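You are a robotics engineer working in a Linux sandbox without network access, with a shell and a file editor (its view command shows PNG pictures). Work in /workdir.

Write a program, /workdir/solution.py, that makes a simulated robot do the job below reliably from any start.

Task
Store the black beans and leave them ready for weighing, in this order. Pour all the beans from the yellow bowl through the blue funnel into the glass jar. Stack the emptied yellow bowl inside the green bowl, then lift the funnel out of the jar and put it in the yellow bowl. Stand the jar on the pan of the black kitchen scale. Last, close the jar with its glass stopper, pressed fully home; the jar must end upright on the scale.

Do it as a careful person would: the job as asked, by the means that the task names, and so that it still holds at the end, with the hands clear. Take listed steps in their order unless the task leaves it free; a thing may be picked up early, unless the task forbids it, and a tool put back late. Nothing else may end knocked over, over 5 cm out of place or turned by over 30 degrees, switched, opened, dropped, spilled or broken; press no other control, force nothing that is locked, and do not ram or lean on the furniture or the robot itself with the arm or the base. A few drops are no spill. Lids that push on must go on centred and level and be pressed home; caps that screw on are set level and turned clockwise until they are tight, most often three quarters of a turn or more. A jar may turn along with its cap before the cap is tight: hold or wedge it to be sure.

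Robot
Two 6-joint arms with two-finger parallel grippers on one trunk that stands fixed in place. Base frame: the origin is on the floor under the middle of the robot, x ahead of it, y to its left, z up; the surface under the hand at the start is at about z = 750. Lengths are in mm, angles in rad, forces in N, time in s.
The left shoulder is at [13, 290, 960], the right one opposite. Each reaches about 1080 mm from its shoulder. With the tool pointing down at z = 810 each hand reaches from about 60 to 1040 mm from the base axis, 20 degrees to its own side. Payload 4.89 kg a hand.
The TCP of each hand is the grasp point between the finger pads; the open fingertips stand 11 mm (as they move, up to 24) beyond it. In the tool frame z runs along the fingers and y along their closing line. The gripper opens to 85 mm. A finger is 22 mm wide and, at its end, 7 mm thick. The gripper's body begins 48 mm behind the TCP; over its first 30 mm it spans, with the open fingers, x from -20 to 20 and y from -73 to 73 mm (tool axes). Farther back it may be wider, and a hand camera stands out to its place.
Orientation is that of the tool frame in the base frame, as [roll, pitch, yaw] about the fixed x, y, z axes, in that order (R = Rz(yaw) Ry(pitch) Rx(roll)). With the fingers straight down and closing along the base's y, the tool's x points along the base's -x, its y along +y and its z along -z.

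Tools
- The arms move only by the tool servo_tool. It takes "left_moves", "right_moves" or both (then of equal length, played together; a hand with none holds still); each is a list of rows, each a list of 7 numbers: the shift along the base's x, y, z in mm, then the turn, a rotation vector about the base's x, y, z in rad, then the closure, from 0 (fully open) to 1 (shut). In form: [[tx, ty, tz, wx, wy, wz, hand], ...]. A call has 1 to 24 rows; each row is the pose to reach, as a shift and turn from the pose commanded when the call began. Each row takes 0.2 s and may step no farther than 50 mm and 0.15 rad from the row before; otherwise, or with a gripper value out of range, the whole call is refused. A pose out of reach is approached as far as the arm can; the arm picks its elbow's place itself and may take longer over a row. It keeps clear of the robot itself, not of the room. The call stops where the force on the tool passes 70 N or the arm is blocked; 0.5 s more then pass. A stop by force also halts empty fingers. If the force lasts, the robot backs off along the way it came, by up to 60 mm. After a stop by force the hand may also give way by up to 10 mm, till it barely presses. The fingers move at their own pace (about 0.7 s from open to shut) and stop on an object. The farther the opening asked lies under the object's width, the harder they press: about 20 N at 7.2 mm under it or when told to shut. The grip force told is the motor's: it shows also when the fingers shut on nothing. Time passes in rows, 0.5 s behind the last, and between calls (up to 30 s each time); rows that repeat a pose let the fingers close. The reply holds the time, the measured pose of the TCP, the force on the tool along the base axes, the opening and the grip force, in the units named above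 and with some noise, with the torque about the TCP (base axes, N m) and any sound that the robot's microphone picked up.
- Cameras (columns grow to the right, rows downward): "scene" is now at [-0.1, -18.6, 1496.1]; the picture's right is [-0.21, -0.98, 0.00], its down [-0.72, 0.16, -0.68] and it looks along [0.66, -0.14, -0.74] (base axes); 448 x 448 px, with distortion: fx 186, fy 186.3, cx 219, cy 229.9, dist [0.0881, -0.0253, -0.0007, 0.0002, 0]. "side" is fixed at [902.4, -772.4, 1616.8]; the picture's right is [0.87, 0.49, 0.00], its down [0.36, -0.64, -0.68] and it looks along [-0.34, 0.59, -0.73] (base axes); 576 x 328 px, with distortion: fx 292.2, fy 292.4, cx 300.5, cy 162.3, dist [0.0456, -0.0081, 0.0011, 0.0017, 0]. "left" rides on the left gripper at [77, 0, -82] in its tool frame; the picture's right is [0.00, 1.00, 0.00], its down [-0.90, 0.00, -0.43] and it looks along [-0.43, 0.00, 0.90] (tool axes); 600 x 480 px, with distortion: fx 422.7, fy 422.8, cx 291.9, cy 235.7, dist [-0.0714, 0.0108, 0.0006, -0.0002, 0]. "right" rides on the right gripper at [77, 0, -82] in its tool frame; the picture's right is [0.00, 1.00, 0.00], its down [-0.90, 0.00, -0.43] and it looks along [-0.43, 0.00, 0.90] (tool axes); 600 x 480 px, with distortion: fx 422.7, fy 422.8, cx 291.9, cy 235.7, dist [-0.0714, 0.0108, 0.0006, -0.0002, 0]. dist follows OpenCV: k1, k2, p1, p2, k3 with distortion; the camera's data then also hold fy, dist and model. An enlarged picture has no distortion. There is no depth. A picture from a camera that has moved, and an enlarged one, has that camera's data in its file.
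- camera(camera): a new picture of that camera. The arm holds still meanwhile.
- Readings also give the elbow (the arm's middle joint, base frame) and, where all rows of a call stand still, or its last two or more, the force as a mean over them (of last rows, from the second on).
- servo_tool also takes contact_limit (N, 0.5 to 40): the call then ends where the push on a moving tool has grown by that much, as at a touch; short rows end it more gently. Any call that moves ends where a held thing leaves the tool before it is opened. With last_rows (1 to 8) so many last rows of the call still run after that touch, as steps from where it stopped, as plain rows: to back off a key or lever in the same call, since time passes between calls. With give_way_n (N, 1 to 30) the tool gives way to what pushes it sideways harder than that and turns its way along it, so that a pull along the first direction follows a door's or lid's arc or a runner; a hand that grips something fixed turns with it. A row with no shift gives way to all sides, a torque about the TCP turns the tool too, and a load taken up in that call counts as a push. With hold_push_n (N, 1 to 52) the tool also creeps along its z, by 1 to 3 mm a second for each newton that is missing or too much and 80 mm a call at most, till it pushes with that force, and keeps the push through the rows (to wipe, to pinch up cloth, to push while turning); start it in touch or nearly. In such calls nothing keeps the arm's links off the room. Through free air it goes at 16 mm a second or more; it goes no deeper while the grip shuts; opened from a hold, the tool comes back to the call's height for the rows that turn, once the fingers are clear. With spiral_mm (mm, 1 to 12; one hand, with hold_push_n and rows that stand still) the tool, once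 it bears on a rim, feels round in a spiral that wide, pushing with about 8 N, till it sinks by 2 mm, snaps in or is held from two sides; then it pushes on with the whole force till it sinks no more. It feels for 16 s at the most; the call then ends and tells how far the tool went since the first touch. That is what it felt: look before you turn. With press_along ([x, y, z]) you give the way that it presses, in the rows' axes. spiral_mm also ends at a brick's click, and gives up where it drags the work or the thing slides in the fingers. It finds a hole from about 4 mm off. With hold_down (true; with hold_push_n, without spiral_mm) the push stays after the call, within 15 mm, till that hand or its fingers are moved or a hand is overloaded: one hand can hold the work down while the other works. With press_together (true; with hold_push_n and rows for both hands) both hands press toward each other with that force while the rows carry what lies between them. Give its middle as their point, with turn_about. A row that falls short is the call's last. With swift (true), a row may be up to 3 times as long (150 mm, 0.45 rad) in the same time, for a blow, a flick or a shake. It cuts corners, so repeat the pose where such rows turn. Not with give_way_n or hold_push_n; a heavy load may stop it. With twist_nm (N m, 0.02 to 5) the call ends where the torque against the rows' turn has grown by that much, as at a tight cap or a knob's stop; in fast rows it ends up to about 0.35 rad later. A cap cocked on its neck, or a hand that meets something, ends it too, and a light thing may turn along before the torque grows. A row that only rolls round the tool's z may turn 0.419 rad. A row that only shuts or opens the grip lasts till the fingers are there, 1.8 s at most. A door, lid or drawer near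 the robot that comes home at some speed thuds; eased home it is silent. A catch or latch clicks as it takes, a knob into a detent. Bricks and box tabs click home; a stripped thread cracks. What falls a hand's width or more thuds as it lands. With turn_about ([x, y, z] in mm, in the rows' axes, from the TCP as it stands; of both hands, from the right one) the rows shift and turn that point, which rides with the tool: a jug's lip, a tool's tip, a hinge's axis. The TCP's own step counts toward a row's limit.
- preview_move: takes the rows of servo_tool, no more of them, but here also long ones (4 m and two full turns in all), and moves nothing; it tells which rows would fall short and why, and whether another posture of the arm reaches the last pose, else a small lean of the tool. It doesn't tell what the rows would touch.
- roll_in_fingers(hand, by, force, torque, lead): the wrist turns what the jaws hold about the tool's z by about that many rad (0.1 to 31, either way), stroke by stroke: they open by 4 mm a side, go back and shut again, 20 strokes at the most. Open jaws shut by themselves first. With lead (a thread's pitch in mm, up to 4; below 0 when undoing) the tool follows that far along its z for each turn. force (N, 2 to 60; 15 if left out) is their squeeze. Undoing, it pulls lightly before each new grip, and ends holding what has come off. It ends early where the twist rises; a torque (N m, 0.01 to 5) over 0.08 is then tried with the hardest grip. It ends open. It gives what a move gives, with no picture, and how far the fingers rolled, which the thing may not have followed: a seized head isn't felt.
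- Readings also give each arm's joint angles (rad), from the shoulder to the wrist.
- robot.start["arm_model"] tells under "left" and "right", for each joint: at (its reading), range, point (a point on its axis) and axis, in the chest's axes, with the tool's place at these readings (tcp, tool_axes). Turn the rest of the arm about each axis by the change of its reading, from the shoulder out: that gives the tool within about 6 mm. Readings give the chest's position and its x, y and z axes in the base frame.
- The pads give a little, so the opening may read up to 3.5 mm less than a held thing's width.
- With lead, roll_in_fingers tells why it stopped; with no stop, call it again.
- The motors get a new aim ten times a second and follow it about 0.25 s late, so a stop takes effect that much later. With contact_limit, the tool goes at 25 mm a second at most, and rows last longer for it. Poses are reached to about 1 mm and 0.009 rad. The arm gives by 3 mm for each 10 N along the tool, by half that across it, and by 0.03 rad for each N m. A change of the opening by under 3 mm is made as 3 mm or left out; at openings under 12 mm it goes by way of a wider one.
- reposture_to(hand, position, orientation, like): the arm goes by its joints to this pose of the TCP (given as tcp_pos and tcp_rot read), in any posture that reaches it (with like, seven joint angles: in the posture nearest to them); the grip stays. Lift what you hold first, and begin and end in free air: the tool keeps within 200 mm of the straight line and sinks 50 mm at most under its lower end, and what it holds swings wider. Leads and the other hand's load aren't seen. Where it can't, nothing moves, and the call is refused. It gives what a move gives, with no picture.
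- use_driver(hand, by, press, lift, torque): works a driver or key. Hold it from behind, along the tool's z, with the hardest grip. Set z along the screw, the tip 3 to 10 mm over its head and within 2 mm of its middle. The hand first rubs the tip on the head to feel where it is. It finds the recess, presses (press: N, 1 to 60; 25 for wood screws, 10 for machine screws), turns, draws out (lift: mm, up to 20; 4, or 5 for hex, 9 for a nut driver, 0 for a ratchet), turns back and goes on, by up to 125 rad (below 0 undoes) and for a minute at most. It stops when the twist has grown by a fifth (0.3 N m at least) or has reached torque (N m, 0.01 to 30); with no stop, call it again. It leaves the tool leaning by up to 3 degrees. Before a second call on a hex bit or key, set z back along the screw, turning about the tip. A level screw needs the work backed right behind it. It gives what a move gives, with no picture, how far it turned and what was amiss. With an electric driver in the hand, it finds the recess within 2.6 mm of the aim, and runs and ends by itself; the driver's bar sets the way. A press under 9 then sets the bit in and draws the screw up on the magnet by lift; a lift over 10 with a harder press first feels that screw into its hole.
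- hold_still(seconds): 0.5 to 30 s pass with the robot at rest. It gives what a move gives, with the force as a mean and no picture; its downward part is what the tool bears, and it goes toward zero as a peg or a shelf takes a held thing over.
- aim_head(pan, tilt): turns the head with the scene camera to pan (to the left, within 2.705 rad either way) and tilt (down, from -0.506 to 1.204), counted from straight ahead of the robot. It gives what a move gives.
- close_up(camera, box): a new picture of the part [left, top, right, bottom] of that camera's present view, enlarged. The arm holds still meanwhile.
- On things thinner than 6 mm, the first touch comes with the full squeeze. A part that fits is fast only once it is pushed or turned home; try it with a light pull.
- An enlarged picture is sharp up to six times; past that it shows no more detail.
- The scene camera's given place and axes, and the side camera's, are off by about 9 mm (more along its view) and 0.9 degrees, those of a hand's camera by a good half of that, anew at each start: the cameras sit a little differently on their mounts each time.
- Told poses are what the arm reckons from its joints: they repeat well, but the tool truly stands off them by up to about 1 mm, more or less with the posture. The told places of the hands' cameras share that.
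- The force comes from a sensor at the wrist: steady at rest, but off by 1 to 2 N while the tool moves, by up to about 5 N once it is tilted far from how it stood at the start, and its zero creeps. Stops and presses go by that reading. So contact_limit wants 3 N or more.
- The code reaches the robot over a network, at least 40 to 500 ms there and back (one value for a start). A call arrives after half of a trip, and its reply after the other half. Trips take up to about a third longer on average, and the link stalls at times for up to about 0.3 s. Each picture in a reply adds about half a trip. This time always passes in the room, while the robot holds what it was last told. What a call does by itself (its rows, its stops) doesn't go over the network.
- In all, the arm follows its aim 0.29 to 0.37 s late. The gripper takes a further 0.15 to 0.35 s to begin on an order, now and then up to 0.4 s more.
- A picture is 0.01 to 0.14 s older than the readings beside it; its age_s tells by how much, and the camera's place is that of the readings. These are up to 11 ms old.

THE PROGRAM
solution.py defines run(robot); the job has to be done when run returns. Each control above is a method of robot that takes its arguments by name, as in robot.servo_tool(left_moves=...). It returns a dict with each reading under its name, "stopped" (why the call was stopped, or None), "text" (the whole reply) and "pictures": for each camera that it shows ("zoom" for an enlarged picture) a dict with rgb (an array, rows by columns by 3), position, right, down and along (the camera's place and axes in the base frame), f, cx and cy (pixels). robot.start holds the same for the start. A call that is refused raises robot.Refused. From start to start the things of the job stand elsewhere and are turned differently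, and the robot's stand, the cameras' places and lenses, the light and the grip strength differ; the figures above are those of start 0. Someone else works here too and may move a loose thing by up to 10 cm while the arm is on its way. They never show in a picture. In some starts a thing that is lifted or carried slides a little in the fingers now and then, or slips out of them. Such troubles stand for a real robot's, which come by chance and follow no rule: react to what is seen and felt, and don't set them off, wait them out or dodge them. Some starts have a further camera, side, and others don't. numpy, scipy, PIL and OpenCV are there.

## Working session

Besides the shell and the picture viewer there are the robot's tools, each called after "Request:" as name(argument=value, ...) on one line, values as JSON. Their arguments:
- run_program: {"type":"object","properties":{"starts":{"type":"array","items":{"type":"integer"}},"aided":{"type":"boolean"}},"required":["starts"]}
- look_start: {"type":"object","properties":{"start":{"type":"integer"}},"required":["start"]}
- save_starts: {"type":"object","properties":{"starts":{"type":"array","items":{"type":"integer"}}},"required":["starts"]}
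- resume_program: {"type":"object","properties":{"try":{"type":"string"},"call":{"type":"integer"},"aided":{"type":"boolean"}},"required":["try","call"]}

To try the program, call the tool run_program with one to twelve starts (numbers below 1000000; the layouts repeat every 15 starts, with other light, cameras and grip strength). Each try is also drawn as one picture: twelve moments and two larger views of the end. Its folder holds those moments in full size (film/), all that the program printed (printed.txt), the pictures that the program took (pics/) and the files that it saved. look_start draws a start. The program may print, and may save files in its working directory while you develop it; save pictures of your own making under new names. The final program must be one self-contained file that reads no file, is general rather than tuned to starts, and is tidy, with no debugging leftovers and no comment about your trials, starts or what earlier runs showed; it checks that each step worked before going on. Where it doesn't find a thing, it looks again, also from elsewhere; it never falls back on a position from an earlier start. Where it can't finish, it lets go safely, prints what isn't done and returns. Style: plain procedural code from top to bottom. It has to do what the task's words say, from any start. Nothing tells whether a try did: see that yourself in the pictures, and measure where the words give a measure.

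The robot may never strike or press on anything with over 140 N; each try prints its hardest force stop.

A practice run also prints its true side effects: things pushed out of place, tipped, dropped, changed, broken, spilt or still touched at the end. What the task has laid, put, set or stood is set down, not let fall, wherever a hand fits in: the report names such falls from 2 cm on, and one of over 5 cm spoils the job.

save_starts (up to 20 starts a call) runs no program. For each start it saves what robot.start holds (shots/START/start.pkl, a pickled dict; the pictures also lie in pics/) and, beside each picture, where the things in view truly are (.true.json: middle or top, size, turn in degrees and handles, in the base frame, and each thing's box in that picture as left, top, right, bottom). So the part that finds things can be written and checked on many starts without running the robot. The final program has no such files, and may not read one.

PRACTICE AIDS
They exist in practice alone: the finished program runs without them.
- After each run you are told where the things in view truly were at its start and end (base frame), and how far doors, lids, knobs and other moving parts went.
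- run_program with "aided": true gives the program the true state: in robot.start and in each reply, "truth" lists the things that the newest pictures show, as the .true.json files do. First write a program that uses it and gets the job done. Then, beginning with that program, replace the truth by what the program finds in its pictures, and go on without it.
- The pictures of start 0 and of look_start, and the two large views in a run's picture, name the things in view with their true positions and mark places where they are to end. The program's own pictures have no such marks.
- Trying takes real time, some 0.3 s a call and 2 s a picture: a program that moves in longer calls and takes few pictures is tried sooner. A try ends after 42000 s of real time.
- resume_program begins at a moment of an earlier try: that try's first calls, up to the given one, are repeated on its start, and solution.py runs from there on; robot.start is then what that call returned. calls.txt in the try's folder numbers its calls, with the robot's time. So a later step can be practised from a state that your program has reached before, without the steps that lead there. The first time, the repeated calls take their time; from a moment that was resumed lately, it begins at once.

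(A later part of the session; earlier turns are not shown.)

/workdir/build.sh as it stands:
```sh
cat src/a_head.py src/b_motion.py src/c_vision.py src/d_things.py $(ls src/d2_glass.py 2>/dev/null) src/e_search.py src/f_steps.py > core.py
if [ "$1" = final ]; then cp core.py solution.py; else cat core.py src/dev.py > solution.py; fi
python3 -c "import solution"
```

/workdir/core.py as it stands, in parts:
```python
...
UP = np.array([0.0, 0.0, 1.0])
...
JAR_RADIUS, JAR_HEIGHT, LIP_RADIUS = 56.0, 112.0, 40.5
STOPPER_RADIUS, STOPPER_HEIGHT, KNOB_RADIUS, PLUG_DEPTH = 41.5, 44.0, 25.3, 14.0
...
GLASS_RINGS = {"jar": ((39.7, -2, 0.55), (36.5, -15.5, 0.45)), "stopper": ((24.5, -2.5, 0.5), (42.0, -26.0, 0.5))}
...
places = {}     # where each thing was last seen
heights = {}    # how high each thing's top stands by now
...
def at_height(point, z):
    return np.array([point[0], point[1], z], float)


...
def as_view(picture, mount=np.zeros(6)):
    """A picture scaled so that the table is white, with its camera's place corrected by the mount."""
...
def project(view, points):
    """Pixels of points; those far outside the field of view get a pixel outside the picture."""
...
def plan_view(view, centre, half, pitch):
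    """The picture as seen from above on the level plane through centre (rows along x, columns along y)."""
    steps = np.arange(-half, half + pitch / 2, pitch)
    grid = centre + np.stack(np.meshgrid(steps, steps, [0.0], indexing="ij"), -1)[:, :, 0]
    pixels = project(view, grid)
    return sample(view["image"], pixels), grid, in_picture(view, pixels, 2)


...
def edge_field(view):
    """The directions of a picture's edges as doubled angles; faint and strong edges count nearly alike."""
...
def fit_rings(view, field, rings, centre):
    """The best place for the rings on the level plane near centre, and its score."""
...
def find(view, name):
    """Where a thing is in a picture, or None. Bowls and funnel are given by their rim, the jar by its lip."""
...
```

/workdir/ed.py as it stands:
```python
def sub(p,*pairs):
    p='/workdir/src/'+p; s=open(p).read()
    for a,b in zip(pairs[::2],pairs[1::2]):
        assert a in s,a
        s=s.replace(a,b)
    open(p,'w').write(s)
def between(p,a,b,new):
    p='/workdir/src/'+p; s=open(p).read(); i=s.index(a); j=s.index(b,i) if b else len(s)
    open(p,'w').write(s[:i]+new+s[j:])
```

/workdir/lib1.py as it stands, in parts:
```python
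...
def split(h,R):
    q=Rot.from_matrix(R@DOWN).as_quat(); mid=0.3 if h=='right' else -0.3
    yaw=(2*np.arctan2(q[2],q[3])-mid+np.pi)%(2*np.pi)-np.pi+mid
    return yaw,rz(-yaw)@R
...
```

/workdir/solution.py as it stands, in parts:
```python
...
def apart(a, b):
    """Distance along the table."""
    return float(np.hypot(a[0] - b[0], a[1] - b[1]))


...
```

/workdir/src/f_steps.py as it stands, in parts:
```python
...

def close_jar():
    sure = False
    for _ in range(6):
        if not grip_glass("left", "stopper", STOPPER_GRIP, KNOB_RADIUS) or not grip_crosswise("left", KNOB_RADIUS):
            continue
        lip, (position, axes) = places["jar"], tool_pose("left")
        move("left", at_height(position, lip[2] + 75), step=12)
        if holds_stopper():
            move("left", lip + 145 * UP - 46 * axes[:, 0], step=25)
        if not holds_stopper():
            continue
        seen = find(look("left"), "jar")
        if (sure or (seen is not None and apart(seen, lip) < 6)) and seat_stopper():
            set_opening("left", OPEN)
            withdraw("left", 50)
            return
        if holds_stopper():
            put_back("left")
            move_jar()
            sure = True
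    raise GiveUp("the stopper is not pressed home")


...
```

Request:
resume_program(try="046_start131", call=225, aided=true)

```text
start 131: the program ran to its end; ended at 386 s after 7 calls; force stops 0; side effects: none; picture: runs/049_start131/film.png
truly, at the start (base frame, mm): bowl middle [648.0, 22.0, 779.0], turned 90.0 degrees; glass jar middle [773.0, 11.0, 806.0], turned 85.0 degrees; green bowl top [555.0, -298.0, 755.0], turned 24.0 degrees; funnel middle [773.0, 7.0, 856.0], turned 90.0 degrees; yellow bowl top [648.0, 22.0, 755.0], turned 90.0 degrees; kitchen scale pan top [470.0, -11.0, 768.0], turned -180.0 degrees; bowl middle [555.0, -298.0, 779.0], turned 24.0 degrees
truly, at the end (base frame, mm): bowl middle [555.0, -298.0, 788.0], turned 90.0 degrees; glass jar middle [470.0, -10.0, 824.0], turned 81.0 degrees; green bowl top [555.0, -298.0, 755.0], turned 23.0 degrees; funnel middle [553.0, -302.0, 800.0], turned 82.0 degrees; yellow bowl top [555.0, -298.0, 764.0], turned 90.0 degrees; kitchen scale pan top [470.0, -11.0, 768.0], turned -180.0 degrees; glass stopper middle [470.0, -10.0, 888.0], turned 90.0 degrees; bowl middle [555.0, -298.0, 779.0], turned 23.0 degrees; kitchen scale middle [470.0, 7.0, 759.0], turned -180.0 degrees
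truly, parts that move: kitchen scale tare button slides from 0 (shut) to 2 (open) mm: -0 at the start, -0 to -0 on the way, -0 at the end
[('glass stopper', [470.0, -10.0, 888.0], 0)]
[('glass stopper', [470.0, -10.0, 888.0], 0)]
```

Request:
resume_program(try="046_start132", call=245, aided=true)

```text
start 132: the program ran to its end; ended at 385 s after 7 calls; force stops 0; side effects: none; picture: runs/050_start132/film.png
truly, at the start (base frame, mm): bowl middle [581.0, -169.0, 779.0], turned 90.0 degrees; glass jar middle [691.0, -26.0, 806.0], turned 85.0 degrees; green bowl top [795.0, -314.0, 755.0], turned 109.0 degrees; funnel middle [691.0, -30.0, 856.0], turned 90.0 degrees; yellow bowl top [581.0, -169.0, 755.0], turned 90.0 degrees; kitchen scale pan top [388.0, -48.0, 768.0], turned -180.0 degrees; glass stopper middle [698.0, 263.0, 772.0], turned 90.0 degrees; kitchen scale tare button middle [333.0, 56.0, 769.0], slid to -0.0 (shut 0.0, open 2.0); kitchen scale middle [388.0, -30.0, 759.0], turned -180.0 degrees
truly, at the end (base frame, mm): bowl middle [794.0, -315.0, 789.0], turned 88.0 degrees; glass jar middle [386.0, -48.0, 824.0], turned 86.0 degrees; green bowl top [795.0, -315.0, 755.0], turned 110.0 degrees; funnel middle [793.0, -317.0, 801.0], turned 90.0 degrees; yellow bowl top [793.0, -315.0, 765.0], turned 88.0 degrees; kitchen scale pan top [388.0, -48.0, 768.0], turned -180.0 degrees; glass stopper middle [386.0, -48.0, 888.0], turned 90.0 degrees; bowl middle [795.0, -315.0, 779.0], turned 110.0 degrees
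truly, parts that move: kitchen scale tare button slides from 0 (shut) to 2 (open) mm: -0 at the start, -0 to -0 on the way, -0 at the end
[('glass stopper', [386.0, -48.0, 888.0], 0)]
[('glass stopper', [386.0, -48.0, 888.0], 0)]
```

Request:
resume_program(try="046_start134", call=222, aided=true)

```text
start 134: the program ran to its end; ended at 394 s after 7 calls; force stops 0; side effects: none; picture: runs/051_start134/film.png
truly, at the start (base frame, mm): bowl middle [654.0, -188.0, 779.0], turned 6.0 degrees; glass jar middle [673.0, -19.0, 806.0], turned 85.0 degrees; green bowl top [578.0, -450.0, 755.0], turned -152.0 degrees; funnel middle [673.0, -23.0, 856.0], turned 90.0 degrees; yellow bowl top [654.0, -188.0, 755.0], turned 6.0 degrees; kitchen scale pan top [370.0, -41.0, 768.0], turned -180.0 degrees; glass stopper middle [648.0, 313.0, 772.0], turned 90.0 degrees
truly, at the end (base frame, mm): bowl middle [576.0, -449.0, 792.0], turned -4.0 degrees; glass jar middle [368.0, -41.0, 824.0], turned 88.0 degrees; green bowl top [578.0, -450.0, 755.0], turned -152.0 degrees; funnel middle [576.0, -454.0, 805.0], turned 89.0 degrees; yellow bowl top [575.0, -449.0, 768.0], turned -4.0 degrees; kitchen scale pan top [370.0, -41.0, 768.0], turned -180.0 degrees; glass stopper middle [368.0, -41.0, 888.0], turned 90.0 degrees; bowl middle [578.0, -450.0, 779.0], turned -152.0 degrees
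truly, parts that move: kitchen scale tare button slides from 0 (shut) to 2 (open) mm: -0 at the start, -0 to -0 on the way, -0 at the end
[('glass stopper', [368.0, -41.0, 888.0], 0)]
[('glass stopper', [368.0, -41.0, 888.0], 0)]
```

```bash
cd /workdir; cp final_v3.py solution.py; ls runs | tail -5
```

```text
047_start124
048_start129
049_start131
050_start132
051_start134
```

```bash
cd /workdir; cmp solution.py final_v3.py && cmp solution.py runs/046_start124/solution.py && echo same; grep -n "print(\|open(\|truth\|pickle" solution.py; for s in 124 125 126 127 128 129 130 131 132 133 134 135; do echo -n "$s: "; awk '{printf "%s", ($4=="servo_tool"?".":($4=="camera"?"c":($4=="close_up"?"Z":"H")))}' runs/046_start$s/calls.txt | cut -c115-; echo; done | grep -v '^$'
```

```text
same
1286:        print(f"Not done: {', '.join(to_do)} ({trouble}).")
124: cc........c......cc.cc........c.c.c....c.c.....c.......c.c..c...c.......c.............c...c...c.......c..H........
125: ......cc.cc........c.c.c....c.c.....c.......c.ZZ.c.c.c.c..c...c.......c.c..c.......c.............c...c...c..c.Z..c...cZ....c...c..c..c...c.......c..H........
126: ......c......cc.cc........c.c.c....c.c.....c.......c.c..c...c.......c.............c...c.......c..H........
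127: ........c......cc.cc........c.c.c....c.c.....c.......c.ZZ.c.c.c.c.c..c...c.......c...........Z..c...cZ...c..c..c...c.......c..H.......
128: .....c......cc.cc........c.c.c....c.c.....c.......c.ZZ.c.c.c.c..c...c.......c.............c...c...c..c.Z..c...cZ....c...c..c..c...c.......c..H........
129: ......c......cc.cc........c.c.c....c.c.....c.......c.c..c...c.......c.............c...c.......c..H........
130: ..cc...cc........c......cc.cc........c.c.c....c.c.....c.......c.c.c..c...c.......c.............c...c...c.......c..H.......
131: ..c......cc.cc........c.c.c...c.c.....c.......c.c..c...c.......c.............c...c..c..c...c.......c..H........
132: ..cc.....c......cc.cc........c.c.c....c.c.....c.......c.c.c..c...c.......c...........ZZ..c...c...c..........c...c.......c..H.......
133: cc........c......cc.cc........c.c.c....c.c.....c.......c.ZZ.c.c.c.c.c..c...c.......c.............c...c..c.Z..cZ....c...c..c..c...c..........c...c.......c..H........
134: ........c......cc.cc........c.c.c....c.c.....c.......c.c..c...c.......c.............c...c.......c..H........
135: .......c......cc.cc........c.c.c....c.c.....c.......c.Z.c..c...c.......c...........Z..cZ...c...c...c..c..c...c.......c..H.......
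```

```bash
cd /workdir; cat > t32.py <<'E'
import cv2,glob,sys,numpy as np
rows=[]
for dn in sys.argv[2:]:
    fs=[f for f in sorted(glob.glob(dn+'/pics/*.png')) if int(f.split('/')[-1][:3])>int(sys.argv[1])]
    ims=[]
    for f in fs:
        im=cv2.resize(cv2.imread(f),(130,104),interpolation=cv2.INTER_AREA); cv2.putText(im,dn[-3:]+'/'+f.split('/')[-1][:5],(1,10),0,0.38,(0,0,255),1); ims.append(im)
    while len(ims)%12: ims.append(np.zeros((104,130,3),np.uint8))
    rows+=[np.hstack(ims[i:i+12]) for i in range(0,len(ims),12)]
cv2.imwrite('v/a.png',np.vstack(rows))
E
python3 t32.py 152 runs/046_start125 runs/046_start128 runs/046_start133
```

```text
(no output)
```

View /workdir/v/a.png

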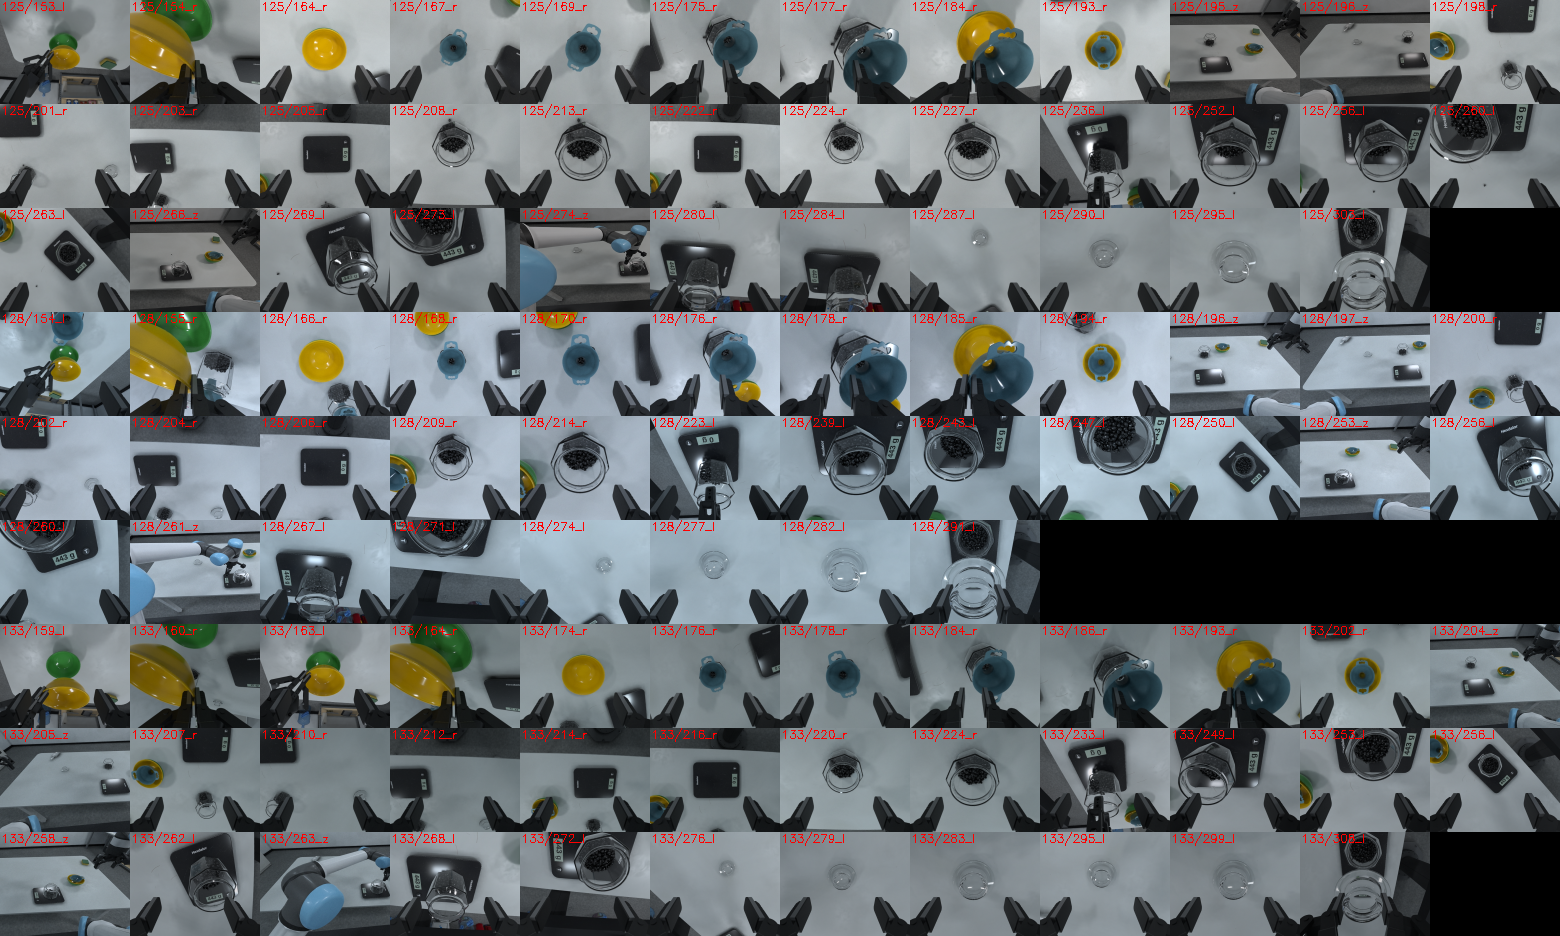

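```bash
cd /workdir; cat src/d2_glass.py; sed -n '178,200p' runs/046_start125/calls.txt | tr '\n' ';'; echo; sed -n '235,262p' runs/046_start133/calls.txt | tr '\n' ';'
```

```text
# ---------------------------------------------------------------- glass things

def edge_field(view):
    """The directions of a picture's edges as doubled angles; faint and strong edges count nearly alike."""
    grey = np.log(cv2.GaussianBlur(view["image"].mean(2), (0, 0), 1.0) + 0.15)
    gx, gy = cv2.Sobel(grey, cv2.CV_32F, 1, 0, scale=0.125), cv2.Sobel(grey, cv2.CV_32F, 0, 1, scale=0.125)
    power = gx * gx + gy * gy
    power += (0.004 + 2.5 * np.sqrt(np.median(power))) ** 2
    return cv2.GaussianBlur(np.dstack([gy * gy - gx * gx, -2 * gx * gy]) / power[..., None], (0, 0), 1.0)


def ring_scores(view, field, rings, centres, count=72):
    """For each centre, how well the picture's edges follow level rings (radius, height, weight) around it."""
    spokes = np.array([heading(angle) for angle in np.arange(count) * 2 * np.pi / count])
    total = 0
    for radius, height, weight in rings:
        pixels = project(view, centres[:, None] + radius * spokes + height * UP)
        x, y = np.moveaxis(unit(np.roll(pixels, -1, 1) - np.roll(pixels, 1, 1)), -1, 0)
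        seen = sample(field, pixels) * in_picture(view, pixels, 2)[..., None]
        total = total + weight * np.mean(seen[..., 0] * (x * x - y * y) + seen[..., 1] * 2 * x * y, 1)
    return total


def fit_rings(view, field, rings, centre):
    """The best place for the rings on the level plane near centre, and its score."""
    for pitch in (1.5, 0.4):
        steps = np.arange(-4, 5) * pitch
        centres = centre + np.stack(np.meshgrid(steps, steps, [0.0]), -1).reshape(-1, 3)
        scores = ring_scores(view, field, rings, centres)
        centre = centres[scores.argmax()]
    return centre, scores.max()


def looks_like_glass(view, name, top):
    """Colourless, and dark with beans at the bottom (the jar) or pale all through (the stopper)."""
    depth = JAR_HEIGHT - 12 if name == "jar" else 20
    patch = plan_view(view, top - depth * UP, 24, 2)[0].reshape(-1, 3)
    dark = np.mean(patch.max(1) < 0.5)
    return np.percentile(np.ptp(patch, axis=1), 75) < 0.1 and (dark > 0.5 if name == "jar" else dark < 0.5)


def support(points):
    """The height of what lies under some points: the scale or the table."""
    pan = places.get("scale", np.full(3, np.inf))
    return np.where(np.linalg.norm(points[:, :2] - pan[:2], axis=1) < 85, SCALE_TOP, TABLE)


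def find_glass(view, name):
    """The middle of the top of the standing jar or stopper in a picture, or None."""
    field, rings = edge_field(view), GLASS_RINGS[name]
    pixels = np.mgrid[0:field.shape[1]:4, 0:field.shape[0]:4].reshape(2, -1).T
    centres = np.zeros((0, 3))
    for floor in (TABLE, SCALE_TOP):
        tops = on_plane(view, pixels, floor + (JAR_HEIGHT if name == "jar" else STOPPER_HEIGHT))
        centres = np.vstack([centres, tops[support(tops) == floor]])
    centres = centres[on_table(centres.T) & (unit(view["position"] - centres)[:, 2] > 0.58)][:32000]
    if len(centres) == 0:
        return None
    scores = ring_scores(view, cv2.GaussianBlur(field, (0, 0), 1.5), rings, centres, 24)
    best, least = None, 0.25
    for _ in range(8):
        guess = centres[scores.argmax()]
        scores[np.linalg.norm(centres - guess, axis=1) < 9] = -1
        centre, score = fit_rings(view, field, rings, guess)
        if score > least and looks_like_glass(view, name, centre):
            best, least = centre, score
    return best


178 311.2 s servo_tool;179 313.4 s servo_tool;180 315.4 s servo_tool;181 318.4 s servo_tool;182 320.4 s servo_tool;183 321.7 s servo_tool;184 324.2 s servo_tool;185 324.5 s camera;186 327.6 s servo_tool;187 327.9 s camera;188 329.3 s servo_tool;189 330.8 s servo_tool;190 331.1 s camera;191 334.4 s servo_tool;192 336.9 s servo_tool;193 340.8 s servo_tool;194 345.0 s servo_tool;195 347.5 s servo_tool;196 351.7 s servo_tool;197 353.0 s servo_tool;198 353.3 s camera;199 355.2 s servo_tool;200 359.3 s servo_tool;
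235 418.4 s servo_tool;236 423.2 s servo_tool;237 423.4 s camera;238 426.9 s servo_tool;239 428.1 s servo_tool;240 428.4 s camera;241 430.0 s servo_tool;242 433.6 s servo_tool;243 435.2 s servo_tool;244 435.5 s camera;245 438.7 s servo_tool;246 440.8 s servo_tool;247 442.7 s servo_tool;248 446.2 s servo_tool;249 448.2 s servo_tool;250 449.9 s servo_tool;251 452.4 s servo_tool;252 454.1 s servo_tool;253 455.2 s servo_tool;254 456.5 s servo_tool;255 456.7 s camera;256 458.3 s servo_tool;257 461.8 s servo_tool;258 463.5 s servo_tool;259 463.8 s camera;260 467.0 s servo_tool;261 469.1 s servo_tool;262 471.0 s servo_tool;
```

```bash
cd /workdir; python3 - <<'E'
from ed import *
sub('d2_glass.py','''def find_glass(view, name):''','''def through_jar(view, points):
    """Whether the lines of sight to some points pass through the jar."""
    slope = (view["position"] - points) / (view["position"][2] - points[:, 2:])
    lines = points[:, None] + slope[:, None] * np.arange(-20.0, 90.0, 15.0)[:, None]
    return (np.linalg.norm(lines[..., :2] - places["jar"][:2], axis=2) < JAR_RADIUS).any(1)


def find_glass(view, name):''','''    if len(centres) == 0:
''','''    if name == "stopper" and "jar" in places:      # the jar's rings can pass for the stopper's
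        centres = centres[~through_jar(view, centres)]
    if len(centres) == 0:
''')
E
sh build.sh final
cat > t33.py <<'E'
from core import *
import glob,json,sys
from multiprocessing import Pool
def load(f):
    p=json.load(open(f[:-3]+'json')); p['rgb']=cv2.imread(f)[...,::-1].copy()
    for k in ('position','right','down','along'): p[k]=np.array(p[k],float)
    return as_view(p)
def one(dn):
    s=int(dn.split('start')[1]); T=json.load(open(sorted(glob.glob(f'shots/{s%15}/**/*scene*.true.json',recursive=True))[0]))
    T=T if isinstance(T,list) else T.get('things',T); T={t['name']:t for t in T}
    jar=np.array(T['glass jar']['centre'],float); pan=jar+[-303,-22,0]; pan[2]=768
    fs=sorted(glob.glob(dn+'/pics/*.png')); out=[str(s)]
    r=lambda x:None if x is None else x[:2].round().astype(int).tolist()
    places.clear()
    out+=[f'survey {r(find(load(f),"stopper"))}' for f in fs if '_zoom' in f and int(f.split('/')[-1][:3])<8]
    last=max(i for i,f in enumerate(fs) if '_right' in f)
    for f in fs[last+2:-1]:
        v=load(f); places.clear(); places['scale']=pan; a=find(v,'stopper'); places['jar']=at_height(pan,880); b=find(v,'stopper')
        out.append(f'{f.split("/")[-1][:5]} {r(a)}'+('' if r(a)==r(b) else f'->{r(b)}'))
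    return ' | '.join(out)
if __name__=='__main__':
    for o in Pool(2).map(one,[d for r in sys.argv[1:] for d in sorted(glob.glob(f'runs/{int(r):03d}_*'))]): print(o)
E
python3 t33.py 46
```

```text
124 | survey None | survey [730, 269] | 235_l [751, 270] | 239_l [749, 269] | 243_l [750, 269]
125 | survey [504, -182] | survey [503, -179] | 252_l [501, -220]->[521, -92] | 256_l [562, -140]->None | 260_l None | 263_l None | 266_z [525, -208]->[488, -124] | 269_l [470, -65]->None | 273_l None | 274_z [540, -211]->[753, 318] | 280_l [551, -167] | 284_l None | 287_l [747, 317] | 290_l [751, 310] | 295_l [751, 315]
126 | survey None | survey [715, 210] | 234_l [698, 220] | 238_l [698, 219]
127 | survey None | survey None | 241_z [464, -201]->None | 244_l [504, -201]->None | 249_l None | 250_z [464, -200]->[688, 266] | 254_l None | 257_l [701, 273] | 260_l [694, 269] | 265_l [703, 263]
128 | survey [506, -167] | survey [506, -167] | 239_l [545, -116]->None | 243_l [551, -171]->None | 247_l None | 250_l None | 253_z [532, -155]->None | 256_l [421, -107]->None | 260_l None | 261_z [534, -157]->[743, 216] | 267_l [553, -131] | 271_l None | 274_l [753, 212] | 277_l [748, 215] | 282_l [749, 215]
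129 | survey None | survey [637, 316] | 232_l [649, 316] | 236_l [646, 315]
130 | survey None | survey [667, 319] | 247_l [697, 314] | 251_l [698, 313] | 255_l [696, 311]
131 | survey [517, 102] | survey [517, 102] | 226_l [561, -62]->None | 230_l None | 233_l [750, 270]->[749, 270] | 237_l [744, 263] | 241_l [750, 269]
132 | survey None | survey None | 234_z None | 235_z [741, 281] | 238_l [699, 264] | 242_l [699, 264] | 246_l [699, 264] | 259_l [703, 264] | 263_l [706, 263]
133 | survey [500, -154] | survey [501, -154] | 249_l [552, -229]->None | 253_l None | 256_l None | 258_z [508, -216]->[487, -144] | 262_l None | 263_z [508, -216]->[488, -144] | 268_l [372, -189]->[533, -186] | 272_l None | 276_l [751, 273] | 279_l [746, 267] | 283_l [742, 262] | 295_l [753, 254] | 299_l [747, 257]
134 | survey None | survey [645, 294] | 235_l [653, 310] | 239_l [650, 310]
135 | survey None | survey None | 233_z [474, -202]->None | 237_l None | 238_z [474, -202]->[575, -273] | 242_l [390, -126]->None | 246_l [478, -151]->None | 250_l None | 254_l [703, 260] | 257_l [703, 264] | 261_l [699, 260]
```

```bash
cd /workdir; python3 - <<'E'
from ed import *
between('d2_glass.py','def through_jar','def find_glass','''def clear_of_jar(view, points):
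    """Whether a stopper would have room beside the jar at each point, and be seen past it."""
    slope = (view["position"] - points) / (view["position"][2] - points[:, 2:])
    lines = points[:, None] + slope[:, None] * np.arange(0.0, 91.0, 15.0)[:, None]
    gaps = np.linalg.norm(lines[..., :2] - places["jar"][:2], axis=2) - JAR_RADIUS
    return (gaps.min(1) > 0) & (gaps[:, 0] > STOPPER_RADIUS - 5)


''')
sub('d2_glass.py','centres[~through_jar(view, centres)]','centres[clear_of_jar(view, centres)]',
'''    depth = JAR_HEIGHT - 12 if name == "jar" else 20
    patch = plan_view(view, top - depth * UP, 24, 2)[0].reshape(-1, 3)
''','''    depth, half = (JAR_HEIGHT - 12, 24) if name == "jar" else (20, 34)
    patch = plan_view(view, top - depth * UP, half, 2)[0].reshape(-1, 3)
''')
E
sh build.sh final
cat > t33.py <<'E'
import core as N, final_v3 as O
from core import *
import glob,json,sys
from multiprocessing import Pool
def load(f):
    p=json.load(open(f[:-3]+'json')); p['rgb']=cv2.imread(f)[...,::-1].copy()
    for k in ('position','right','down','along'): p[k]=np.array(p[k],float)
    return as_view(p)
def one(dn):
    s=int(dn.split('start')[1]); T=json.load(open(sorted(glob.glob(f'shots/{s%15}/**/*scene*.true.json',recursive=True))[0]))
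    T=T if isinstance(T,list) else T.get('things',T); T={t['name']:t for t in T}
    jar=np.array(T['glass jar']['centre'],float); pan=jar+[-303,-22,0]; pan[2]=768
    fs=sorted(glob.glob(dn+'/pics/*.png')); last=max(i for i,f in enumerate(fs) if '_right' in f)
    kind=lambda x:'-' if x is None else 'T' if x[1]>190 and x[0]>620 else 'F'
    out=[]
    for f in [f for f in fs if '_zoom' in f and int(f.split('/')[-1][:3])<8]+fs[last+2:-1]:
        v=load(f); o=''
        for M in (O,N):
            M.places.clear()
            if int(f.split('/')[-1][:3])>8: M.places.update(scale=pan,jar=at_height(pan,880))
            o+=kind(M.find(v,'stopper'))
        out.append((o,f))
    return out
if __name__=='__main__':
    import collections
    R=sum(Pool(2).map(one,[d for r in sys.argv[1:] for d in sorted(glob.glob(f'runs/{int(r):03d}_*'))]),[])
    print(collections.Counter((o,'zoom' in f) for o,f in R)); print([(o,f[5:]) for o,f in R if o in('T-','TF','FF','-F')])
E
python3 t33.py 29 36 46
```

```text
Counter({('TT', False): 101, ('--', True): 43, ('--', False): 40, ('F-', False): 30, ('TT', True): 21, ('FF', True): 21, ('F-', True): 13, ('FT', True): 8, ('FF', False): 7, ('-T', True): 2})
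[('FF', '029_start103/pics/003_zoom.png'), ('FF', '029_start103/pics/005_zoom.png'), ('FF', '029_start103/pics/257_zoom.png'), ('FF', '029_start108/pics/250_zoom.png'), ('FF', '029_start110/pics/003_zoom.png'), ('FF', '029_start110/pics/004_zoom.png'), ('FF', '029_start110/pics/246_left.png'), ('FF', '036_start113/pics/003_zoom.png'), ('FF', '036_start113/pics/005_zoom.png'), ('FF', '036_start115/pics/004_zoom.png'), ('FF', '036_start118/pics/003_zoom.png'), ('FF', '036_start118/pics/004_zoom.png'), ('FF', '036_start118/pics/334_left.png'), ('FF', '036_start118/pics/338_left.png'), ('FF', '036_start118/pics/342_left.png'), ('FF', '046_start125/pics/003_zoom.png'), ('FF', '046_start125/pics/004_zoom.png'), ('FF', '046_start125/pics/252_left.png'), ('FF', '046_start125/pics/280_left.png'), ('FF', '046_start128/pics/003_zoom.png'), ('FF', '046_start128/pics/004_zoom.png'), ('FF', '046_start128/pics/267_left.png'), ('FF', '046_start131/pics/003_zoom.png'), ('FF', '046_start131/pics/004_zoom.png'), ('FF', '046_start133/pics/003_zoom.png'), ('FF', '046_start133/pics/004_zoom.png'), ('FF', '046_start133/pics/263_zoom.png'), ('FF', '046_start135/pics/238_zoom.png')]
```

```bash
cd /workdir; python3 - <<'E'
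from t33 import *
ims=[]
for f in ['046_start125/pics/003_zoom','046_start131/pics/003_zoom','046_start127/pics/003_zoom','036_start118/pics/338_left']:
    v=load('runs/'+f+'.png'); places.clear(); im=np.clip(v['image'][...,::-1]*200,0,255).astype(np.uint8).copy()
    if 'left' in f: places.update(scale=np.array([470.,-205,768]),jar=np.array([470.,-205,880]))
    s=find(v,'stopper')
    if s is not None:
        cv2.circle(im,[int(x) for x in project(v,s)],6,(0,0,255),1); print(f,s.round(),fit_rings(v,edge_field(v),GLASS_RINGS['stopper'],s)[1])
    ims.append(cv2.resize(im,(int(im.shape[1]*300/im.shape[0]),300),interpolation=cv2.INTER_AREA))
cv2.imwrite('v/a.png',np.hstack(ims))
E
```

```text
046_start125/pics/003_zoom [ 504. -182.  794.] 0.4618782352712063
046_start131/pics/003_zoom [517. 102. 794.] 0.4518279388961876
036_start118/pics/338_left [ 395. -132.  794.] 0.2771267051640531
```

View /workdir/v/a.png

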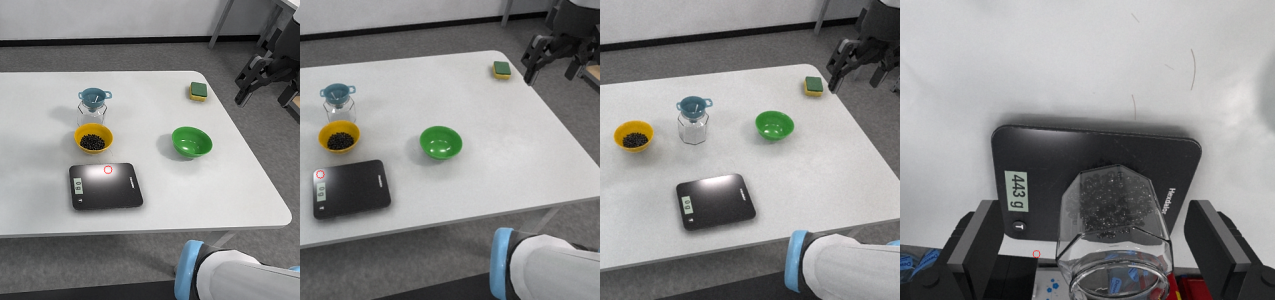

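```bash
cd /workdir; python3 - <<'E'
from ed import *
sub('f_steps.py','''def close_jar():
    sure = False
''','''def close_jar():
    if "stopper" in places and apart(places["stopper"], places["scale"]) < 150:
        del places["stopper"]       # glare on the scale can pass for the stopper
    sure = False
''')
E
sh build.sh final; awk 'length>120' solution.py; cp solution.py final_v4.py; diff final_v3.py solution.py; python3 -m pyflakes solution.py 2>&1 | head
```

```text
578,579c578,579
<     depth = JAR_HEIGHT - 12 if name == "jar" else 20
<     patch = plan_view(view, top - depth * UP, 24, 2)[0].reshape(-1, 3)
---
>     depth, half = (JAR_HEIGHT - 12, 24) if name == "jar" else (20, 34)
>     patch = plan_view(view, top - depth * UP, half, 2)[0].reshape(-1, 3)
589a590,597
> def clear_of_jar(view, points):
>     """Whether a stopper would have room beside the jar at each point, and be seen past it."""
>     slope = (view["position"] - points) / (view["position"][2] - points[:, 2:])
>     lines = points[:, None] + slope[:, None] * np.arange(0.0, 91.0, 15.0)[:, None]
>     gaps = np.linalg.norm(lines[..., :2] - places["jar"][:2], axis=2) - JAR_RADIUS
>     return (gaps.min(1) > 0) & (gaps[:, 0] > STOPPER_RADIUS - 5)
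> 
> 
598a607,608
>     if name == "stopper" and "jar" in places:      # the jar's rings can pass for the stopper's
>         centres = centres[clear_of_jar(view, centres)]
1245a1256,1257
>     if "stopper" in places and apart(places["stopper"], places["scale"]) < 150:
>         del places["stopper"]       # glare on the scale can pass for the stopper
python3.13: No module named pyflakes
```

Request:
run_program(starts=[136,137,138,139,140,141,142,143,144,145,146,147])

```text
start 136: the program ran to its end; ended at 367 s after 222 calls; force stops 0; side effects: none; picture: runs/052_start136/film.png
truly, at the start (base frame, mm): bowl middle [605.0, 35.0, 779.0], turned 90.0 degrees; glass jar middle [730.0, 24.0, 806.0], turned 85.0 degrees; green bowl top [637.0, -165.0, 755.0], turned 71.0 degrees; funnel middle [730.0, 20.0, 856.0], turned 90.0 degrees; yellow bowl top [605.0, 35.0, 755.0], turned 90.0 degrees; kitchen scale pan top [427.0, 2.0, 768.0], turned 180.0 degrees; bowl middle [637.0, -165.0, 779.0], turned 71.0 degrees; kitchen scale middle [427.0, 20.0, 759.0], turned 180.0 degrees
truly, at the end (base frame, mm): bowl middle [637.0, -167.0, 791.0], turned 98.0 degrees; glass jar middle [426.0, 2.0, 824.0], turned 83.0 degrees; green bowl top [637.0, -165.0, 755.0], turned 72.0 degrees; funnel middle [634.0, -166.0, 803.0], turned 90.0 degrees; yellow bowl top [637.0, -169.0, 767.0], turned 98.0 degrees; kitchen scale pan top [427.0, 2.0, 768.0], turned -180.0 degrees
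truly, parts that move: kitchen scale tare button slides from 0 (shut) to 2 (open) mm: -0 at the start, -0 to -0 on the way, -0 at the end

start 137: the program ran to its end; ended at 357 s after 222 calls; force stops 0; side effects: none; picture: runs/052_start137/film.png
truly, at the start (base frame, mm): bowl middle [632.0, 78.0, 779.0], turned 145.0 degrees; glass jar middle [673.0, -151.0, 806.0], turned 85.0 degrees; green bowl top [563.0, -353.0, 755.0], turned 135.0 degrees; funnel middle [673.0, -155.0, 856.0], turned 90.0 degrees; yellow bowl top [632.0, 78.0, 755.0], turned 145.0 degrees; kitchen scale pan top [370.0, -173.0, 768.0], turned -180.0 degrees; bowl middle [563.0, -353.0, 779.0], turned 135.0 degrees
truly, at the end (base frame, mm): bowl middle [560.0, -352.0, 791.0], turned 154.0 degrees; glass jar middle [369.0, -172.0, 824.0], turned 86.0 degrees; green bowl top [563.0, -352.0, 755.0], turned 134.0 degrees; funnel middle [561.0, -357.0, 803.0], turned 89.0 degrees; yellow bowl top [559.0, -352.0, 767.0], turned 154.0 degrees; kitchen scale pan top [370.0, -173.0, 768.0], turned -180.0 degrees; glass stopper middle [369.0, -172.0, 888.0], turned 90.0 degrees; bowl middle [563.0, -352.0, 779.0], turned 134.0 degrees
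truly, parts that move: kitchen scale tare button slides from 0 (shut) to 2 (open) mm: -0 at the start, -0 to -0 on the way, -0 at the end

start 138: the program ran to its end; ended at 438 s after 240 calls; force stops 0; side effects: none; picture: runs/052_start138/film.png
truly, at the start (base frame, mm): bowl middle [598.0, -86.0, 779.0], turned 90.0 degrees; glass jar middle [723.0, -97.0, 806.0], turned 85.0 degrees; green bowl top [595.0, -360.0, 755.0], turned -10.0 degrees; funnel middle [723.0, -101.0, 856.0], turned 90.0 degrees; yellow bowl top [598.0, -86.0, 755.0], turned 90.0 degrees; kitchen scale pan top [420.0, -119.0, 768.0], turned 180.0 degrees; bowl middle [595.0, -360.0, 779.0], turned -10.0 degrees; glass stopper middle [698.0, 263.0, 772.0], turned 90.0 degrees
truly, at the end (base frame, mm): bowl middle [592.0, -360.0, 790.0], turned 59.0 degrees; glass jar middle [421.0, -122.0, 824.0], turned 85.0 degrees; green bowl top [595.0, -361.0, 755.0], turned -8.0 degrees; funnel middle [593.0, -368.0, 802.0], turned 87.0 degrees; yellow bowl top [590.0, -359.0, 766.0], turned 59.0 degrees; kitchen scale pan top [420.0, -119.0, 768.0], turned -180.0 degrees; glass stopper middle [421.0, -122.0, 888.0], turned 90.0 degrees; bowl middle [595.0, -361.0, 779.0], turned -8.0 degrees
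truly, parts that move: kitchen scale tare button slides from 0 (shut) to 2 (open) mm: -0 at the start, -0 to -0 on the way, -0 at the end

start 139: the program ran to its end; ended at 529 s after 280 calls; force stops 0; side effects: none; picture: runs/052_start139/film.png
truly, at the start (base frame, mm): bowl middle [608.0, -15.0, 779.0], turned 90.0 degrees; glass jar middle [733.0, -26.0, 806.0], turned 85.0 degrees; green bowl top [760.0, -188.0, 755.0], turned 2.0 degrees; funnel middle [733.0, -30.0, 856.0], turned 90.0 degrees; yellow bowl top [608.0, -15.0, 755.0], turned 90.0 degrees; kitchen scale pan top [430.0, -48.0, 768.0], turned -180.0 degrees; bowl middle [760.0, -188.0, 779.0], turned 2.0 degrees
truly, at the end (base frame, mm): bowl middle [758.0, -186.0, 793.0], turned 80.0 degrees; glass jar middle [430.0, -49.0, 824.0], turned 83.0 degrees; green bowl top [760.0, -188.0, 755.0], turned 2.0 degrees; funnel middle [759.0, -191.0, 805.0], turned 85.0 degrees; yellow bowl top [756.0, -186.0, 769.0], turned 80.0 degrees; kitchen scale pan top [430.0, -48.0, 768.0], turned -180.0 degrees
truly, parts that move: kitchen scale tare button slides from 0 (shut) to 2 (open) mm: -0 at the start, -0 to -0 on the way, -0 at the end

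start 140: the program ran to its end; ended at 388 s after 228 calls; force stops 0; side effects: none; picture: runs/052_start140/film.png
truly, at the start (base frame, mm): bowl middle [648.0, -153.0, 779.0], turned 90.0 degrees; glass jar middle [773.0, -164.0, 806.0], turned 85.0 degrees; green bowl top [609.0, -497.0, 755.0], turned -103.0 degrees; funnel middle [773.0, -168.0, 856.0], turned 90.0 degrees; yellow bowl top [648.0, -153.0, 755.0], turned 90.0 degrees; kitchen scale pan top [470.0, -186.0, 768.0], turned -180.0 degrees; bowl middle [609.0, -497.0, 779.0], turned -103.0 degrees
truly, at the end (base frame, mm): bowl middle [609.0, -497.0, 788.0], turned 33.0 degrees; glass jar middle [470.0, -184.0, 824.0], turned 85.0 degrees; green bowl top [610.0, -497.0, 755.0], turned -102.0 degrees; funnel middle [608.0, -502.0, 800.0], turned 90.0 degrees; yellow bowl top [609.0, -497.0, 764.0], turned 33.0 degrees; kitchen scale pan top [470.0, -186.0, 768.0], turned -180.0 degrees; glass stopper middle [470.0, -184.0, 888.0], turned 83.0 degrees; bowl middle [610.0, -497.0, 779.0], turned -102.0 degrees
truly, parts that move: kitchen scale tare button slides from 0 (shut) to 2 (open) mm: -0 at the start, -0 to -0 on the way, -0 at the end

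start 141: the program ran to its end; ended at 372 s after 225 calls; force stops 0; side effects: none; picture: runs/052_start141/film.png
truly, at the start (base frame, mm): bowl middle [695.0, 0.0, 779.0], turned 2.0 degrees; glass jar middle [723.0, -207.0, 806.0], turned 85.0 degrees; green bowl top [897.0, -431.0, 755.0], turned 31.0 degrees; funnel middle [723.0, -211.0, 856.0], turned 90.0 degrees; yellow bowl top [695.0, 0.0, 755.0], turned 2.0 degrees; kitchen scale pan top [420.0, -229.0, 768.0], turned -180.0 degrees
truly, at the end (base frame, mm): bowl middle [895.0, -431.0, 792.0], turned -1.0 degrees; glass jar middle [421.0, -228.0, 824.0], turned 82.0 degrees; green bowl top [897.0, -431.0, 755.0], turned 32.0 degrees; funnel middle [896.0, -436.0, 804.0], turned 94.0 degrees; yellow bowl top [893.0, -430.0, 768.0], turned -1.0 degrees; kitchen scale pan top [420.0, -229.0, 768.0], turned 180.0 degrees; glass stopper middle [421.0, -228.0, 888.0], turned 90.0 degrees; kitchen scale middle [420.0, -211.0, 759.0], turned 180.0 degrees
truly, parts that move: kitchen scale tare button slides from 0 (shut) to 2 (open) mm: -0 at the start, -0 to -0 on the way, -0 at the end

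start 142: the program ran to its end; ended at 403 s after 229 calls; force stops 0; side effects: none; picture: runs/052_start142/film.png
truly, at the start (base frame, mm): bowl middle [715.0, 49.0, 779.0], turned 115.0 degrees; glass jar middle [723.0, -163.0, 806.0], turned 85.0 degrees; green bowl top [663.0, -446.0, 755.0], turned -14.0 degrees; funnel middle [723.0, -167.0, 856.0], turned 90.0 degrees; yellow bowl top [715.0, 49.0, 755.0], turned 115.0 degrees; kitchen scale pan top [420.0, -185.0, 768.0], turned -180.0 degrees; kitchen scale middle [420.0, -167.0, 759.0], turned -180.0 degrees
truly, at the end (base frame, mm): bowl middle [661.0, -445.0, 793.0], turned 108.0 degrees; glass jar middle [420.0, -183.0, 824.0], turned 83.0 degrees; green bowl top [663.0, -446.0, 755.0], turned -14.0 degrees; funnel middle [662.0, -451.0, 805.0], turned 89.0 degrees; yellow bowl top [659.0, -445.0, 769.0], turned 108.0 degrees; kitchen scale pan top [420.0, -185.0, 768.0], turned -180.0 degrees; glass stopper middle [420.0, -183.0, 888.0], turned 90.0 degrees
truly, parts that move: kitchen scale tare button slides from 0 (shut) to 2 (open) mm: -0 at the start, -0 to -0 on the way, -0 at the end

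start 143: the program ran to its end; ended at 81 s after 41 calls; force stops 0; side effects: none; picture: runs/052_start143/film.png
truly, at the start (base frame, mm): bowl middle [784.0, 45.0, 779.0], turned 25.0 degrees; glass jar middle [773.0, -125.0, 806.0], turned 85.0 degrees; green bowl top [834.0, -301.0, 755.0], turned 95.0 degrees; funnel middle [773.0, -129.0, 856.0], turned 90.0 degrees; yellow bowl top [784.0, 45.0, 755.0], turned 25.0 degrees; kitchen scale pan top [470.0, -147.0, 768.0], turned -180.0 degrees; glass stopper middle [748.0, 213.0, 772.0], turned 90.0 degrees
truly, at the end (base frame, mm): bowl middle [784.0, 45.0, 779.0], turned 25.0 degrees; glass jar middle [773.0, -125.0, 806.0], turned 85.0 degrees; green bowl top [834.0, -301.0, 755.0], turned 95.0 degrees; funnel middle [773.0, -129.0, 856.0], turned 90.0 degrees; yellow bowl top [784.0, 45.0, 755.0], turned 25.0 degrees; kitchen scale pan top [470.0, -147.0, 768.0], turned -180.0 degrees
truly, parts that move: kitchen scale tare button slides from 0 (shut) to 2 (open) mm: -0 at the start, -0 to -0 on the way, -0 at the end
Not done: pour the beans, stack the bowls, put the funnel in the bowl, stand the jar on the scale, close the jar (the hand has no room for its grip).

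start 144: the program ran to its end; ended at 406 s after 232 calls; force stops 0; side effects: none; picture: runs/052_start144/film.png
truly, at the start (base frame, mm): bowl middle [548.0, -17.0, 779.0], turned 90.0 degrees; glass jar middle [673.0, -28.0, 806.0], turned 85.0 degrees; green bowl top [846.0, -194.0, 755.0], turned -156.0 degrees; funnel middle [673.0, -32.0, 856.0], turned 90.0 degrees; yellow bowl top [548.0, -17.0, 755.0], turned 90.0 degrees; kitchen scale pan top [370.0, -50.0, 768.0], turned -180.0 degrees; glass stopper middle [648.0, 313.0, 772.0], turned 90.0 degrees
truly, at the end (base frame, mm): bowl middle [844.0, -194.0, 792.0], turned 77.0 degrees; glass jar middle [370.0, -52.0, 824.0], turned 85.0 degrees; green bowl top [845.0, -194.0, 755.0], turned -156.0 degrees; funnel middle [844.0, -200.0, 804.0], turned 88.0 degrees; yellow bowl top [842.0, -193.0, 768.0], turned 77.0 degrees; kitchen scale pan top [370.0, -50.0, 768.0], turned -180.0 degrees
truly, parts that move: kitchen scale tare button slides from 0 (shut) to 2 (open) mm: -0 at the start, -0 to -0 on the way, -0 at the end

start 145: the program ran to its end; ended at 443 s after 222 calls; force stops 0; side effects: none; picture: runs/052_start145/film.png
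truly, at the start (base frame, mm): bowl middle [598.0, -38.0, 779.0], turned 90.0 degrees; glass jar middle [723.0, -49.0, 806.0], turned 85.0 degrees; green bowl top [705.0, -395.0, 755.0], turned 87.0 degrees; funnel middle [723.0, -53.0, 856.0], turned 90.0 degrees; yellow bowl top [598.0, -38.0, 755.0], turned 90.0 degrees; kitchen scale pan top [420.0, -71.0, 768.0], turned -180.0 degrees; glass stopper middle [698.0, 313.0, 772.0], turned 90.0 degrees; kitchen scale tare button middle [365.0, 33.0, 769.0], slid to -0.0 (shut 0.0, open 2.0); kitchen scale middle [420.0, -53.0, 759.0], turned -180.0 degrees; bowl middle [705.0, -395.0, 779.0], turned 87.0 degrees
truly, at the end (base frame, mm): bowl middle [706.0, -395.0, 788.0], turned 64.0 degrees; glass jar middle [418.0, -72.0, 824.0], turned 86.0 degrees; green bowl top [705.0, -395.0, 755.0], turned 87.0 degrees; funnel middle [701.0, -400.0, 800.0], turned 88.0 degrees; yellow bowl top [706.0, -395.0, 764.0], turned 64.0 degrees; kitchen scale pan top [420.0, -71.0, 768.0], turned -180.0 degrees; glass stopper middle [418.0, -72.0, 888.0], turned 90.0 degrees
truly, parts that move: kitchen scale tare button slides from 0 (shut) to 2 (open) mm: -0 at the start, -0 to -0 on the way, -0 at the end

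start 146: the program ran to its end; ended at 419 s after 238 calls; force stops 0; side effects: none; picture: runs/052_start146/film.png
truly, at the start (base frame, mm): bowl middle [648.0, 22.0, 779.0], turned 90.0 degrees; glass jar middle [773.0, 11.0, 806.0], turned 85.0 degrees; green bowl top [555.0, -298.0, 755.0], turned 24.0 degrees; funnel middle [773.0, 7.0, 856.0], turned 90.0 degrees; yellow bowl top [648.0, 22.0, 755.0], turned 90.0 degrees; kitchen scale pan top [470.0, -11.0, 768.0], turned -180.0 degrees
truly, at the end (base frame, mm): bowl middle [555.0, -298.0, 791.0], turned 81.0 degrees; glass jar middle [471.0, -9.0, 824.0], turned 85.0 degrees; green bowl top [555.0, -298.0, 755.0], turned 24.0 degrees; funnel middle [551.0, -302.0, 803.0], turned 86.0 degrees; yellow bowl top [555.0, -298.0, 767.0], turned 81.0 degrees; kitchen scale pan top [470.0, -11.0, 768.0], turned -180.0 degrees; bowl middle [555.0, -298.0, 779.0], turned 24.0 degrees
truly, parts that move: kitchen scale tare button slides from 0 (shut) to 2 (open) mm: -0 at the start, -0 to -0 on the way, -0 at the end

start 147: the program ran to its end; ended at 356 s after 222 calls; force stops 0; side effects: none; picture: runs/052_start147/film.png
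truly, at the start (base frame, mm): bowl middle [581.0, -169.0, 779.0], turned 90.0 degrees; glass jar middle [691.0, -26.0, 806.0], turned 85.0 degrees; green bowl top [795.0, -314.0, 755.0], turned 109.0 degrees; funnel middle [691.0, -30.0, 856.0], turned 90.0 degrees; yellow bowl top [581.0, -169.0, 755.0], turned 90.0 degrees; kitchen scale pan top [388.0, -48.0, 768.0], turned -180.0 degrees; kitchen scale tare button middle [333.0, 56.0, 769.0], slid to -0.0 (shut 0.0, open 2.0)
truly, at the end (base frame, mm): bowl middle [793.0, -312.0, 791.0], turned 83.0 degrees; glass jar middle [388.0, -49.0, 824.0], turned 85.0 degrees; green bowl top [795.0, -314.0, 755.0], turned 110.0 degrees; funnel middle [794.0, -318.0, 803.0], turned 90.0 degrees; yellow bowl top [792.0, -312.0, 767.0], turned 83.0 degrees; kitchen scale pan top [388.0, -48.0, 768.0], turned -180.0 degrees
truly, parts that move: kitchen scale tare button slides from 0 (shut) to 2 (open) mm: -0 at the start, -0 to -0 on the way, -0 at the end
```

```bash
cd /workdir; python3 - <<'E'
from t33 import *
ims=[]
heights.update(yellow=808,green=808,blue=892)
for f in sorted(glob.glob('runs/052_start143/pics/*zoom.png')):
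    v=load(f); im=np.clip(v['image'][...,::-1]*200,0,255).astype(np.uint8).copy()
    for n in ("yellow", "green", "blue", "scale", "stopper"):
        s=find(v,n); print(f[-12:],n,None if s is None else s.round())
        if s is not None: places[n]=s; cv2.circle(im,[int(x) for x in project(v,s)],6,(0,0,255),1)
    ims.append(cv2.resize(im,(int(im.shape[1]*400/im.shape[0]),400),interpolation=cv2.INTER_AREA))
f=sorted(glob.glob('runs/052_start143/pics/*right.png'))[-1]; ims.append(cv2.resize(cv2.imread(f),(500,400)))
cv2.imwrite('v/a.png',np.hstack(ims))
E
cat runs/052_start143/calls.txt | awk '{printf "%s%s ", $1, substr($4,1,2)}'
```

```text
003_zoom.png yellow [806.  48. 808.]
003_zoom.png green [ 855. -304.  808.]
003_zoom.png blue None
003_zoom.png scale None
003_zoom.png stopper [ 527. -164.  794.]
004_zoom.png yellow [806.  48. 808.]
004_zoom.png green [ 855. -304.  808.]
004_zoom.png blue [ 794. -125.  892.]
004_zoom.png scale None
004_zoom.png stopper [ 526. -164.  794.]
1se 2se 3cl 4cl 5se 6ca 7se 8ca 9se 10ca 11se 12ca 13se 14ca 15se 16se 17ca 18se 19ca 20se 21ca 22se 23ca 24se 25ca 26se 27se 28ca 29se 30ca 31se 32ca 33se 34ca 35se 36ca 37se 38ca 39se 40ca 41se 
```

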